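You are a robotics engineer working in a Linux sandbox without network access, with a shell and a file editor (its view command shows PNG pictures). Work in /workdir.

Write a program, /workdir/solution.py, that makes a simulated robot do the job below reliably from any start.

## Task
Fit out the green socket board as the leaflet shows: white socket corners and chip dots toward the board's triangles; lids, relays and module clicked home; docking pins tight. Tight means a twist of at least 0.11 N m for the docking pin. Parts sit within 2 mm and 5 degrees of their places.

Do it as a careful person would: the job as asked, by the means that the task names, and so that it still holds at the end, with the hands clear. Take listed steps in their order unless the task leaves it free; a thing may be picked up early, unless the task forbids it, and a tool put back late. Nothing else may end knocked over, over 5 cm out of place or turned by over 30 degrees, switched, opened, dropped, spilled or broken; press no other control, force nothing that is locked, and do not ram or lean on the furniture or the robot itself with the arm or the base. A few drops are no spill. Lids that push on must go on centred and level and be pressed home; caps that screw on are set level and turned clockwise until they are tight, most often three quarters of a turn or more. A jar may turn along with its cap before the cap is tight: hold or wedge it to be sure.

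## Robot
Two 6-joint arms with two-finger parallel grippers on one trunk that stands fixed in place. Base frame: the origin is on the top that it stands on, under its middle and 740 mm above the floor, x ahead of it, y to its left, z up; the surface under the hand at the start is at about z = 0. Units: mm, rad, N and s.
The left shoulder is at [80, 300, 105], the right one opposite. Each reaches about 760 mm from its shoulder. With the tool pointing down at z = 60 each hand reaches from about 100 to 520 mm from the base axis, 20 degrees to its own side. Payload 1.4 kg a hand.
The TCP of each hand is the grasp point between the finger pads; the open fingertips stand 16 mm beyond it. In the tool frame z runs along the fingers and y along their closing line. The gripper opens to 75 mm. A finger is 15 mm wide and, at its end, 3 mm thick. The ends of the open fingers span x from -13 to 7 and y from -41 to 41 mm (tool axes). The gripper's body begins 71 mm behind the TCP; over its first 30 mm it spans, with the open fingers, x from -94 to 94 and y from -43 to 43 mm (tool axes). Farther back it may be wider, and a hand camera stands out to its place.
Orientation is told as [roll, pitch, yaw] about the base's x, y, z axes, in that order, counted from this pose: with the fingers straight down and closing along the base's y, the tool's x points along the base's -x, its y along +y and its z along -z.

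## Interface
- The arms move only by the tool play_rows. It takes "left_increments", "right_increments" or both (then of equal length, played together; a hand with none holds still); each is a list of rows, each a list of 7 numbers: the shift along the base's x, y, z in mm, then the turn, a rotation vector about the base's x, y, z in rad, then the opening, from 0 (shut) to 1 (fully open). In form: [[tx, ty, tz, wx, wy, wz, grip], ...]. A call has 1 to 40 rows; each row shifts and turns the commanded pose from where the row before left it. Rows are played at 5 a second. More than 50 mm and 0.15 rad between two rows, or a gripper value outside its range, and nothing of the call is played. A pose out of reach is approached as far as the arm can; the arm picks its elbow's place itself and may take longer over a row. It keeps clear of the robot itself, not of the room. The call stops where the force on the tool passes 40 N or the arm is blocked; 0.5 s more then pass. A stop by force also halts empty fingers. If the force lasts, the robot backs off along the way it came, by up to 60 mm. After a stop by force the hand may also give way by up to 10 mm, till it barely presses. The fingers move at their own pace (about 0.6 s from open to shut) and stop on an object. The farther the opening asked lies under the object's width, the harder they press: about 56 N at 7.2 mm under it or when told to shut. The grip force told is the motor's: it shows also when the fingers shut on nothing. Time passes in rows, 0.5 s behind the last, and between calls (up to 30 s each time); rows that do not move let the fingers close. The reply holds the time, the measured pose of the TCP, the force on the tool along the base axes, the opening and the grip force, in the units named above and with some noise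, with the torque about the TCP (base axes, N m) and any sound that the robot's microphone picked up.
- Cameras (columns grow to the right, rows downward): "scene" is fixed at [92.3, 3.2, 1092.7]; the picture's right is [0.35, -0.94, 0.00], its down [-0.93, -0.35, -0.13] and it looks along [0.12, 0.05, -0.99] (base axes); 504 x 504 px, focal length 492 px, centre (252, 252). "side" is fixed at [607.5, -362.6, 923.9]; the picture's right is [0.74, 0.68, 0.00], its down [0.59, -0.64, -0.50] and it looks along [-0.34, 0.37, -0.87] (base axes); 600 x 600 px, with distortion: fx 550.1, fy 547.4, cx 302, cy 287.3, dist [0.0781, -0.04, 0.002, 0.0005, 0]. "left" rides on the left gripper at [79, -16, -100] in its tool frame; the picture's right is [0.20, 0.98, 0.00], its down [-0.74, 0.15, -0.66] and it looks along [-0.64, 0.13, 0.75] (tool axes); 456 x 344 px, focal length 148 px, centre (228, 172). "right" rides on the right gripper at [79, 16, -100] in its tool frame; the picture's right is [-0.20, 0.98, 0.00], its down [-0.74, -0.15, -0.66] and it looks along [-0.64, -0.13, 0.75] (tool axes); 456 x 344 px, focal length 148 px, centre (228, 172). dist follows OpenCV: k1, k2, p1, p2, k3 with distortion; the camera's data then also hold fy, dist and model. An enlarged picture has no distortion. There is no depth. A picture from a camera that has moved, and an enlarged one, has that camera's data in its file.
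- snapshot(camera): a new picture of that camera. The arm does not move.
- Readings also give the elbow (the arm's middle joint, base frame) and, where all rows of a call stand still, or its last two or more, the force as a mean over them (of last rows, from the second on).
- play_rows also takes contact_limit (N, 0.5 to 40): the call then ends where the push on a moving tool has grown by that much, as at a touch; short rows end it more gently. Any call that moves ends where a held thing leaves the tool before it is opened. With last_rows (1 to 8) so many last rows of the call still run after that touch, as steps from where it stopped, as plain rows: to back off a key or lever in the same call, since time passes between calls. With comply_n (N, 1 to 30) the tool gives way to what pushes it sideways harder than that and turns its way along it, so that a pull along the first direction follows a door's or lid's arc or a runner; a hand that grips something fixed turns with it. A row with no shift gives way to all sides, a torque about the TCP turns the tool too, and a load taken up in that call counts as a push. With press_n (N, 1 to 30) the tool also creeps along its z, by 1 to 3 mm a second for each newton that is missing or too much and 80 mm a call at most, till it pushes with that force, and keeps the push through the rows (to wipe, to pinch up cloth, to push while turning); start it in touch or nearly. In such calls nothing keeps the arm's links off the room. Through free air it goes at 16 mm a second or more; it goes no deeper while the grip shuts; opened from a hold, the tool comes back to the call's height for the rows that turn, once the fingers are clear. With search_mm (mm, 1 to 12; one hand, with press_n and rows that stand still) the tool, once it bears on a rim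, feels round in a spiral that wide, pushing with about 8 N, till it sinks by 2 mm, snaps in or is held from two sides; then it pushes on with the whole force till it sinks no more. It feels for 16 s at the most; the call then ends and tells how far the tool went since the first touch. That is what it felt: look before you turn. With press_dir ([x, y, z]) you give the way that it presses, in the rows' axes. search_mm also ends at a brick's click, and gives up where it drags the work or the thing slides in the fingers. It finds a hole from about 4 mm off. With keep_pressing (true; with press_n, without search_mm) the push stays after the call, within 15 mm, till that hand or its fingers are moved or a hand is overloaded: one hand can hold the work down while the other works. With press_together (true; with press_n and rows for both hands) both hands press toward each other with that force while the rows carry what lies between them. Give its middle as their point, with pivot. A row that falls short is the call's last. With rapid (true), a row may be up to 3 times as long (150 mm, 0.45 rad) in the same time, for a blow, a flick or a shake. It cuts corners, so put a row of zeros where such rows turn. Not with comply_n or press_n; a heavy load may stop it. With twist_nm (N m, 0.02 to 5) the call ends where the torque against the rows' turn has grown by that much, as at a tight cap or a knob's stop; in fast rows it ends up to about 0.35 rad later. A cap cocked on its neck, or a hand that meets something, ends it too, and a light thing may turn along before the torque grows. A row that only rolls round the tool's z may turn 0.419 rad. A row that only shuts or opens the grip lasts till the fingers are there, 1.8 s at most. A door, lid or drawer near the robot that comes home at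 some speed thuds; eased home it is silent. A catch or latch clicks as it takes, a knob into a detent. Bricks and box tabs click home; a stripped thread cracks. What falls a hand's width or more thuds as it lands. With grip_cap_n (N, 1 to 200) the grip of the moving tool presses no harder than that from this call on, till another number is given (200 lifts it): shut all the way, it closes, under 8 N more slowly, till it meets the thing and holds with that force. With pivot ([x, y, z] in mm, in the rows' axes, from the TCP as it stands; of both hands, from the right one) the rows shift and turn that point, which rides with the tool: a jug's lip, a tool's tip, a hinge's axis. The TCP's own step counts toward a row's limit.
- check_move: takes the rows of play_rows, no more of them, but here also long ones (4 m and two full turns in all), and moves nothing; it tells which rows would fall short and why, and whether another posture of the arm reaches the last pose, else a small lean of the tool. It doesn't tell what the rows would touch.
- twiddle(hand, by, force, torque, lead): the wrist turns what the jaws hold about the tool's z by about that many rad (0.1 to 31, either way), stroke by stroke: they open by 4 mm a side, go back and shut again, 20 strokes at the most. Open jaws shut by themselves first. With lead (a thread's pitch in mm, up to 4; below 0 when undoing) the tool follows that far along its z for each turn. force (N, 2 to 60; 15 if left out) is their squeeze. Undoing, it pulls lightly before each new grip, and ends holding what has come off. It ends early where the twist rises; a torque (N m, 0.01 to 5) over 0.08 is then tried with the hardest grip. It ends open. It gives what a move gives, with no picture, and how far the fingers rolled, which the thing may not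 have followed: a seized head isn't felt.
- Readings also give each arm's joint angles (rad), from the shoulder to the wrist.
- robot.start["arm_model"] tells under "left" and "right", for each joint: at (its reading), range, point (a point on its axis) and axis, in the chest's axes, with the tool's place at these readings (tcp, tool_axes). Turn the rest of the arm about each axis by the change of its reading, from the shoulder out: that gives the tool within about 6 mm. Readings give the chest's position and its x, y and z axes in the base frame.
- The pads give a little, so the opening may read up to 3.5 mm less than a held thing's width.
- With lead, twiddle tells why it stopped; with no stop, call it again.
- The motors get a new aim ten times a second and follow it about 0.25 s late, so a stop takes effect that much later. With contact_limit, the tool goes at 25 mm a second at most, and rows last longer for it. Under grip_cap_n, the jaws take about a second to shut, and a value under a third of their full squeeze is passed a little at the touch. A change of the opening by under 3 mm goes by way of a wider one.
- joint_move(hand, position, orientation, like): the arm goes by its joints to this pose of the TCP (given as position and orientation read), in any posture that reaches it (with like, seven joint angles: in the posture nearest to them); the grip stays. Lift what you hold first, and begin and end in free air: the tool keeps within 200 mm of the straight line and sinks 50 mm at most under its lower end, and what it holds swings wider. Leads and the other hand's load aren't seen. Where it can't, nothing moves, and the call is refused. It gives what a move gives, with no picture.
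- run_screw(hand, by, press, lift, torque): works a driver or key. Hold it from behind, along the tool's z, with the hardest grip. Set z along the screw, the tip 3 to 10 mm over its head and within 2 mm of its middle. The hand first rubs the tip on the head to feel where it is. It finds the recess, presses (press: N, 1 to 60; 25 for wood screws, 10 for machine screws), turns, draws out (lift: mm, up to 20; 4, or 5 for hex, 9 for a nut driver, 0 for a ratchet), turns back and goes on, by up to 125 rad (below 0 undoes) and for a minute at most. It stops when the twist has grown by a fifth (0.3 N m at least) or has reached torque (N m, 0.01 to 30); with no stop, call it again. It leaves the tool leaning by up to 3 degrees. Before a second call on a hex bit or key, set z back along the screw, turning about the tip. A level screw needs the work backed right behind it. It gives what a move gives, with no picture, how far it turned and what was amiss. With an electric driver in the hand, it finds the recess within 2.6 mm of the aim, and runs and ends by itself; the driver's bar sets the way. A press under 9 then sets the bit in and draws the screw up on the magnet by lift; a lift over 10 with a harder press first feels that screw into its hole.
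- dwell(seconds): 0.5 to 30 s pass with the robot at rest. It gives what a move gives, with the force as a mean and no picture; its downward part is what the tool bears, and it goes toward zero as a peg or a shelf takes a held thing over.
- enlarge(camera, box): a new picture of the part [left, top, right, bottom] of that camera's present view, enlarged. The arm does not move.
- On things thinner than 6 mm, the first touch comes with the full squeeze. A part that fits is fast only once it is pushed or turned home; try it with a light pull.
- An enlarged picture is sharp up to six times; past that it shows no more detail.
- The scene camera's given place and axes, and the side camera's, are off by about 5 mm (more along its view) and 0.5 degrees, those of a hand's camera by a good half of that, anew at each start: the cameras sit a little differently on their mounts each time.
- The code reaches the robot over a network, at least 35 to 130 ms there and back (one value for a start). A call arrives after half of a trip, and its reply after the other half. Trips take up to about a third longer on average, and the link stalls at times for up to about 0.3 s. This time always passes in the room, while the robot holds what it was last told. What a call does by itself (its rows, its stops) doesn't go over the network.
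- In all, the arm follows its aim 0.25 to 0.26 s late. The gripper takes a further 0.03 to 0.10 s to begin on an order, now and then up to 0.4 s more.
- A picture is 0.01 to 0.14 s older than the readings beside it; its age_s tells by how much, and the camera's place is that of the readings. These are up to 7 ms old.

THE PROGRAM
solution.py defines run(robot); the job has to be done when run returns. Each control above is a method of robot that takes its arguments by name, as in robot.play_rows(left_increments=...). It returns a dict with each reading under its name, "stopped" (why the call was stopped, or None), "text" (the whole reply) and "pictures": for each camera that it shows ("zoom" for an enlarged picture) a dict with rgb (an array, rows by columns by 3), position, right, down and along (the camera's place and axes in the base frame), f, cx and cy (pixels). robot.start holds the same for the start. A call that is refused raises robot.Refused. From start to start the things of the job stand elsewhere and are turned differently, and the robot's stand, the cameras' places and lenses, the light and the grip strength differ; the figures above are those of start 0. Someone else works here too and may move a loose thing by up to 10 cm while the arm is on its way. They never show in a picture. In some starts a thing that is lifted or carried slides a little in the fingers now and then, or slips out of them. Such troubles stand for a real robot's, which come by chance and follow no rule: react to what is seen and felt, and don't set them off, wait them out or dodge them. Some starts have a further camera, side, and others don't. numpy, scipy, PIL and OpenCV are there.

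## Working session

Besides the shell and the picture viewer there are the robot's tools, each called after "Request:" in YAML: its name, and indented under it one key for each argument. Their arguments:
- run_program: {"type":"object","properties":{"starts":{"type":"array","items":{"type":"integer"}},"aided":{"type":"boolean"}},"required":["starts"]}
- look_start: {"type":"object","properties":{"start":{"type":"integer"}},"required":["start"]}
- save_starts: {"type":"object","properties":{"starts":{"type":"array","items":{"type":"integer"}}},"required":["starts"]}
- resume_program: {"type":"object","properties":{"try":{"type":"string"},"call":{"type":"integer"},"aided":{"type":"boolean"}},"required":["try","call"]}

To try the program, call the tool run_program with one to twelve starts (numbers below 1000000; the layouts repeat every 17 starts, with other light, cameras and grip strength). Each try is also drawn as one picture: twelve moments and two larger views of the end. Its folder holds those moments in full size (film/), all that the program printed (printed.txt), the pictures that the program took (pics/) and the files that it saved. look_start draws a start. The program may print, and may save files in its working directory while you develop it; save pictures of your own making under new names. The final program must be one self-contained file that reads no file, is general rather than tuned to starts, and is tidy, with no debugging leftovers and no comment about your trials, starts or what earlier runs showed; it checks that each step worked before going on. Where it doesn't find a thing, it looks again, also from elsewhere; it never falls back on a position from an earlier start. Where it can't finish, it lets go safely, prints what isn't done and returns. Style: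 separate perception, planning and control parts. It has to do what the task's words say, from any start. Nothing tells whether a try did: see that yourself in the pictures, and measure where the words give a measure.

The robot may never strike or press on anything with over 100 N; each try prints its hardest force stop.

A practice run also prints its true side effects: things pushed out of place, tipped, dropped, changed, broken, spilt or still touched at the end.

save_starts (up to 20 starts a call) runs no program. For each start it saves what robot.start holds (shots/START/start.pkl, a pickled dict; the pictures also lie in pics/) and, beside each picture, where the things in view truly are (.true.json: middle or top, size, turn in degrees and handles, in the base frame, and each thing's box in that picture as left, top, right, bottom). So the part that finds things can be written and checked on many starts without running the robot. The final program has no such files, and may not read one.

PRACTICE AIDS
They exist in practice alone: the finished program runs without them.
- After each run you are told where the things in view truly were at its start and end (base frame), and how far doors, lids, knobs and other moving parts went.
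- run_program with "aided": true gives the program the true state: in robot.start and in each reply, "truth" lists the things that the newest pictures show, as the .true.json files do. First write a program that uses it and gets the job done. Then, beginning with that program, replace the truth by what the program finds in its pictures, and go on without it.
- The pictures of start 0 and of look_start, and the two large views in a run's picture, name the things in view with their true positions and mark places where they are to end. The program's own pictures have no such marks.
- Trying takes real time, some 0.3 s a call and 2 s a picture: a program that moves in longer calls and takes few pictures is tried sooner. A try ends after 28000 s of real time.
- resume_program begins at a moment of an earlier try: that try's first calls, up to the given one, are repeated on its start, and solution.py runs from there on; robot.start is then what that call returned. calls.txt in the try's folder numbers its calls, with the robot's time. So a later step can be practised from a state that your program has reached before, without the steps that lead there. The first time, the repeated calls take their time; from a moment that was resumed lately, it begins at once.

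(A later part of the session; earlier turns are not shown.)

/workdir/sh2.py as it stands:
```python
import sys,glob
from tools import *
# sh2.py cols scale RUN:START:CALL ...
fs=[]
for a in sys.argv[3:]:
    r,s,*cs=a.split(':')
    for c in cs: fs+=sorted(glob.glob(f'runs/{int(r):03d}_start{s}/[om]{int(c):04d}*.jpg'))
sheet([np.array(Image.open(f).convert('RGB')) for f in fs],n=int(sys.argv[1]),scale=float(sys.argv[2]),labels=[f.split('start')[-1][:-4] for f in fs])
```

```bash
cd /workdir && awk '$1>=612 && $1<=729' runs/025_start39/trace.txt | grep -v "fit_" | cut -c1-190 | head -60; grep -h "heard" runs/025*/trace.txt | sed 's/.*heard/heard/' | cut -c1-40 | sort | uniq -c
```

```text
 613    = _measure [300.4 60.8 23.8] OFF [-0.0 -0.2 0.3][0.2 -0.9 -0.3] F[4 -4 3] w53.9 
 616    = press None F[-1 1 6] w53.9 
 616    = _click_home False re 0.0 F[-1 1 6] w53.9 
 618    = _measure [299.8 60.2 23.6] OFF [0.2 -0.1 0.4][0.2 -0.0 -0.4] F[-3 2 -1] w53.9 
 620    = _measure [299.9 60.2 23.9] OFF [-0.2 -0.1 2.8][0.2 0.8 -0.4] F[-2 2 -2] w53.9 
 622    = _measure [299.5 59.9 23.9] OFF [0.1 -0.7 5.6][0.1 0.9 -0.4] F[0 1 -2] w53.9 
 624    = _measure [299.6 60.1 24.2] OFF [-0.0 -0.5 8.1][0.3 0.8 -0.4] F[0 1 -3] w53.9 
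 624    = _comes_free True re 0.0 F[0 1 -3] w53.9 
 625    = _measure [299.6 60.1 24.2] OFF [0.0 -0.5 8.1][0.3 0.8 -0.3] F[0 1 -3] w53.9 
 627    = _measure [299.5 60.1 23.9] OFF [-0.2 -0.4 14.5][-0.1 0.6 -0.4] F[1 -0 -1] w53.9 
 629    = _measure [300.0 60.5 23.6] OFF [0.1 0.0 1.6][-0.2 -0.5 -0.4] F[-0 -0 -0] w53.9 
 630      !!  {'the left tool went since the first touch': [-0.1, -1.2, 1.0]}
 631    = press None F[2 6 5] w53.9 
 631    = _click_home False re 0.0 F[2 6 5] w53.9 
 633    = _measure [298.5 58.8 23.9] OFF [0.2 -0.4 2.1][2.6 -1.3 -0.4] F[-2 6 -2] w53.9 
 635    = _measure [298.5 58.7 24.2] OFF [0.1 -0.5 4.3][2.7 -1.2 -0.4] F[2 3 -4] w53.9 
 637    = _measure [300.2 61.6 24.3] OFF [-3.4 -6.8 7.9][1.0 0.3 -0.3] F[3 -1 -3] w53.9 
 639    = _measure [299.5 60.0 24.1] OFF [-2.7 -10.2 11.6][0.1 0.2 -0.1] F[1 0 -2] w53.9 
 639    = _comes_free True re 0.0 F[1 0 -2] w53.9 
 640    = _measure [299.5 60.0 24.1] OFF [-2.6 -10.2 11.6][0.1 0.2 -0.1] F[1 0 -2] w53.9 
 642    = _measure [300.6 61.2 24.1] OFF [-1.4 -3.5 15.4][0.1 0.1 0.0] F[3 -3 0] w53.9 
 644    = _measure [300.7 61.0 23.7] OFF [-0.7 0.9 13.6][0.1 0.3 0.0] F[1 -1 1] w53.9 
 646    = _measure [300.7 60.9 23.7] OFF [-0.2 0.6 13.3][0.1 0.2 -0.1] F[-2 2 -1] w53.9 
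 648    = _measure [300.4 60.8 23.6] OFF [0.6 0.1 -0.2][0.1 -0.5 -0.1] F[2 -3 2] w53.9 
 649      !!  {'the left tool went since the first touch': [-0.1, -1.6, 1.1]}
 650    = press None F[0 4 5] w53.9 
 650    = _click_home False re 0.0 F[0 4 5] w53.9 
 652    = _measure [298.9 58.5 23.7] OFF [0.3 -0.4 1.6][2.9 -0.2 -0.4] F[-3 7 -2] w53.9 
 654    = _measure [299.0 58.6 24.1] OFF [-0.0 -0.6 5.1][3.0 0.6 -0.4] F[-2 6 -2] w53.9 
 656    = _measure [298.9 60.2 23.9] OFF [1.3 -12.2 9.4][0.6 0.6 -0.2] F[-1 1 -2] w53.9 
 658    = _measure [299.7 60.1 24.2] OFF [3.2 -14.4 11.5][0.1 0.2 -0.2] F[0 1 -3] w53.9 
 658    = _comes_free True re 0.0 F[0 1 -3] w53.9 
 659    = _measure [299.6 60.1 24.2] OFF [3.2 -14.4 11.5][0.1 0.2 -0.2] F[0 1 -3] w53.9 
 661    = _measure [300.6 61.1 24.0] OFF [-0.8 -2.1 14.9][0.2 0.2 0.0] F[2 -4 0] w53.9 
 663    = _measure [300.8 61.0 24.0] OFF [-0.1 0.7 14.3][0.1 0.4 -0.0] F[2 -3 -1] w53.9 
 665    = _measure [300.7 61.0 23.8] OFF [1.2 0.2 13.6][0.1 0.2 0.0] F[-2 -0 -1] w53.9 
 667    = _measure [300.8 61.1 23.6] OFF [0.6 0.2 -0.3][0.0 -0.5 -0.0] F[2 -2 3] w53.9 
 668      !!  {'the left tool went since the first touch': [0.0, -1.4, 0.8]}
 669    = press None F[-4 7 4] w53.9 
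 669    = _click_home False re 0.0 F[-4 7 4] w53.9 
 671    = _measure [299.3 58.9 23.9] OFF [0.5 -0.3 0.9][2.2 -0.1 -0.3] F[-3 4 -2] w53.9 
 673    = _measure [299.2 59.0 24.3] OFF [0.0 -0.4 3.1][2.4 0.7 -0.4] F[0 3 -4] w53.9 
 675    = _measure [298.9 59.7 23.3] OFF [0.5 -2.1 7.1][2.1 0.7 -0.5] F[-1 5 -4] w53.9 
 677    = _measure [299.4 59.5 24.1] OFF [1.5 -8.0 11.3][0.6 0.6 -0.1] F[1 0 -2] w53.9 
 677    = _comes_free True re 0.0 F[1 0 -2] w53.9 
 678    = _measure [299.4 59.5 24.1] OFF [1.5 -8.0 11.4][0.6 0.6 -0.1] F[1 0 -2] w53.9 
 680    = _measure [300.9 61.0 24.0] OFF [-1.3 -5.0 14.4][-0.6 0.2 -0.3] F[2 -3 -0] w53.9 
 682    = _measure [301.0 61.0 23.9] OFF [-0.9 0.1 13.4][-0.3 0.1 -0.1] F[1 -3 -0] w53.9 
 684    = _measure [300.2 60.8 23.7] OFF [0.2 -0.0 0.9][-0.5 -0.9 -0.2] F[-0 0 -0] w53.9 
 685      !!  {'the left tool went since the first touch': [1.6, 0.1, 0.4]}
 686    = press None F[2 -4 4] w53.9 
 686    = _click_home False re 0.0 F[2 -4 4] w53.9 
 688    = _measure [301.8 61.0 23.8] OFF [0.5 0.1 0.6][-0.1 2.2 -0.4] F[-4 1 -0] w53.9 
 690    = _measure [301.5 60.9 23.9] OFF [0.5 -0.1 3.3][-0.1 2.4 -0.4] F[-4 2 -2] w53.9 
 692    = _measure [301.8 60.9 23.9] OFF [1.7 -0.6 6.6][-0.3 2.1 -0.5] F[0 -0 -3] w53.9 
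 694    = _measure [300.7 60.8 24.0] OFF [6.9 -3.9 9.7][-0.9 1.1 -0.4] F[0 1 -2] w53.9 
 694    = _comes_free True re 0.0 F[0 1 -2] w53.9 
 695    = _measure [300.7 60.9 24.0] OFF [7.0 -4.0 9.7][-0.9 1.1 -0.4] F[0 1 -2] w53.9 
 697    = _measure [299.8 60.4 23.9] OFF [5.6 -0.1 15.3][-0.1 -0.6 -0.2] F[3 -1 -1] w53.9 
 699    = _measure [299.9 60.1 24.1] OFF [-2.3 1.8 14.2][-0.1 -0.3 -0.1] F[5 -4 0] w53.9 
      3 heard': 'pop'}
      1 heard': 'snap', 'stopped in row 7 (left 
      2 heard': 'snap', 'stops so far': '2, the 
     31 heard': 'snap'}
      1 heard': 'snap, pop'}
```

```bash
cd /workdir && awk '($1>=566 && $1<=613) || ($1>=699 && $1<=729)' runs/025_start39/trace.txt | grep -v "fit_[hb]" | cut -c1-230; ./py sh2.py 3 0.65 25:39:578:613:624:639:704:711:715:727:729
```

```text
 566    = _measure [299.8 62.0 29.7] OFF [-0.8 0.1 6.7][0.7 -0.6 -0.9] F[2 -2 0] w30.0 
 568    = _measure [299.6 62.2 29.8] OFF [-0.1 -0.5 7.4][0.6 -0.5 -0.3] F[-1 1 -1] w30.0 
 570    = _measure [299.6 62.2 29.9] OFF [-0.4 0.4 2.8][0.5 -0.3 0.1] F[-1 0 0] w30.0 
 572    = _slide_home True re 0.0 F[-3 2 -0] w30.0 
 572   = _insert False  
 573   = _measure [299.3 61.6 29.7] OFF [-0.3 0.2 1.9][0.8 -0.3 -0.2] F[-3 2 -0] w30.0 
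 573   SEATED chip along -0.2 across 0.3 h 1.9 re 0.0 sz -0.89 [0.8 -0.3 -0.2] F[-3 2 -0] w30.0
 578     fit_seated 0.62 len 899 [-0.2 -0.2 -0.0][0.0 0.0 -0.1]
 578 work (lid on site 1, lid on site 2)
 581  STATE 581 t 780.4 real 1087 cpu 52
 592  choose (lid on site 1, lid on site 2)
 592  = choose (lid[393 211 9], lid on site 1, Acc(left w55 gap6 lean8 at[393 211 -0] c1.0))  
 592  pick lid[393 211 9] Acc(left w55 gap6 lean8 at[393 211 -0] c1.0)
 596     fit_resting 0.69 len 1302 [0.5 0.3 -0.3][0.5 0.5 0.1]
 600   = take True F[-1 -0 0] w53.9 
 603  = pick left  
 603  mount left lid on site 1 Acc(left w55 gap6 lean8 at[301 61 24] c0.0 mounts)
 608   _insert left lid on site 1 [300.7 61.1 23.9] [297.5 61.1 74.6]
 609    = _measure [299.8 60.3 23.5] OFF [-0.6 1.0 16.5][0.0 0.5 -0.3] F[1 0 0] w53.9 
 611    = _measure [299.9 60.3 23.6] OFF [0.4 0.2 14.3][-0.0 0.2 -0.4] F[-1 1 -1] w53.9 
 613    = _measure [300.4 60.8 23.8] OFF [-0.0 -0.2 0.3][0.2 -0.9 -0.3] F[4 -4 3] w53.9 
 699    = _measure [299.9 60.1 24.1] OFF [-2.3 1.8 14.2][-0.1 -0.3 -0.1] F[5 -4 0] w53.9 
 701    = _measure [300.1 60.8 23.7] OFF [-0.7 0.4 13.8][-0.1 -0.5 -0.2] F[-4 5 -3] w53.9 
 703    = _measure [299.9 60.0 23.9] OFF [0.5 0.9 13.0][0.1 -0.9 -0.1] F[4 -2 1] w53.9 
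 705    = _measure [300.2 60.7 23.5] OFF [0.4 0.3 0.6][-0.1 -1.8 -0.0] F[0 1 1] w53.9 
 706      !!  {'the left tool went since the first touch': [0.7, 1.8, 0.9]}
 707    = press None F[-4 -0 0] w53.9 
 707    = _click_home False re 0.0 F[-4 -0 0] w53.9 
 709    = _measure [302.1 62.7 23.5] OFF [0.6 0.6 1.7][-3.5 -0.4 -0.4] F[-0 -4 -1] w53.9 
 711    = _measure [302.1 62.6 23.7] OFF [0.6 0.8 4.3][-3.3 -0.2 -0.3] F[-3 -3 -2] w53.9 
 712      !!  {'heard': 'pop'}
 713    = _measure [301.9 62.3 23.4] OFF [1.2 2.7 8.9][-2.9 -0.3 -0.2] F[-1 -3 -1] w53.9 
 715    = _measure [301.7 62.5 23.6] OFF [0.6 3.8 12.8][-2.5 0.7 -0.3] F[-2 0 -3] w53.9 
 715    = _comes_free True re 0.0 F[-2 0 -3] w53.9 
 716    = _measure [301.7 62.5 23.6] OFF [0.5 3.8 12.9][-2.6 0.8 -0.3] F[-2 0 -3] w53.9 
 718    = _measure [301.7 62.0 23.5] OFF [1.4 3.9 14.0][0.8 -0.7 -0.2] F[-3 1 -0] w53.9 
 720    = _measure [299.7 60.2 23.7] OFF [3.7 5.1 13.7][2.1 -1.4 -0.0] F[-3 4 -2] w53.9 
 722    = _measure [300.5 60.9 23.4] OFF [-0.5 0.6 12.4][0.7 -0.1 -0.2] F[-3 3 -2] w53.9 
 724    = _measure [300.4 60.9 23.6] OFF [0.3 -0.0 12.3][0.8 -0.1 -0.2] F[-2 2 -0] w53.9 
 727    = _measure [299.8 60.4 23.7] OFF [0.6 -0.5 1.7][0.7 -1.0 0.2] F[-0 -0 2] w53.9 
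 728      !! stopped in row 7 (left hand): it sank and bears again, or is held from two sides; the commanded pose is now the measured one {'the left tool went since the first touch': [-0.2, 0.5, -0.5], 'heard': 'snap', 'stopped in
 728    = press None F[1 -0 2] w53.9 
 728    = _click_home True re 0.0 F[1 -0 2] w53.9 
 728   = _insert True  cpu 7s
 729   = _measure [299.5 60.0 23.7] OFF [0.5 -0.2 -0.2][0.1 -0.6 0.2] F[1 -0 2] w53.9 
 729   SEATED lid along 0.4 across -0.2 h -0.2 re 0.0 sz -0.70 [0.1 -0.6 0.2] F[1 -0 2] w53.9
```

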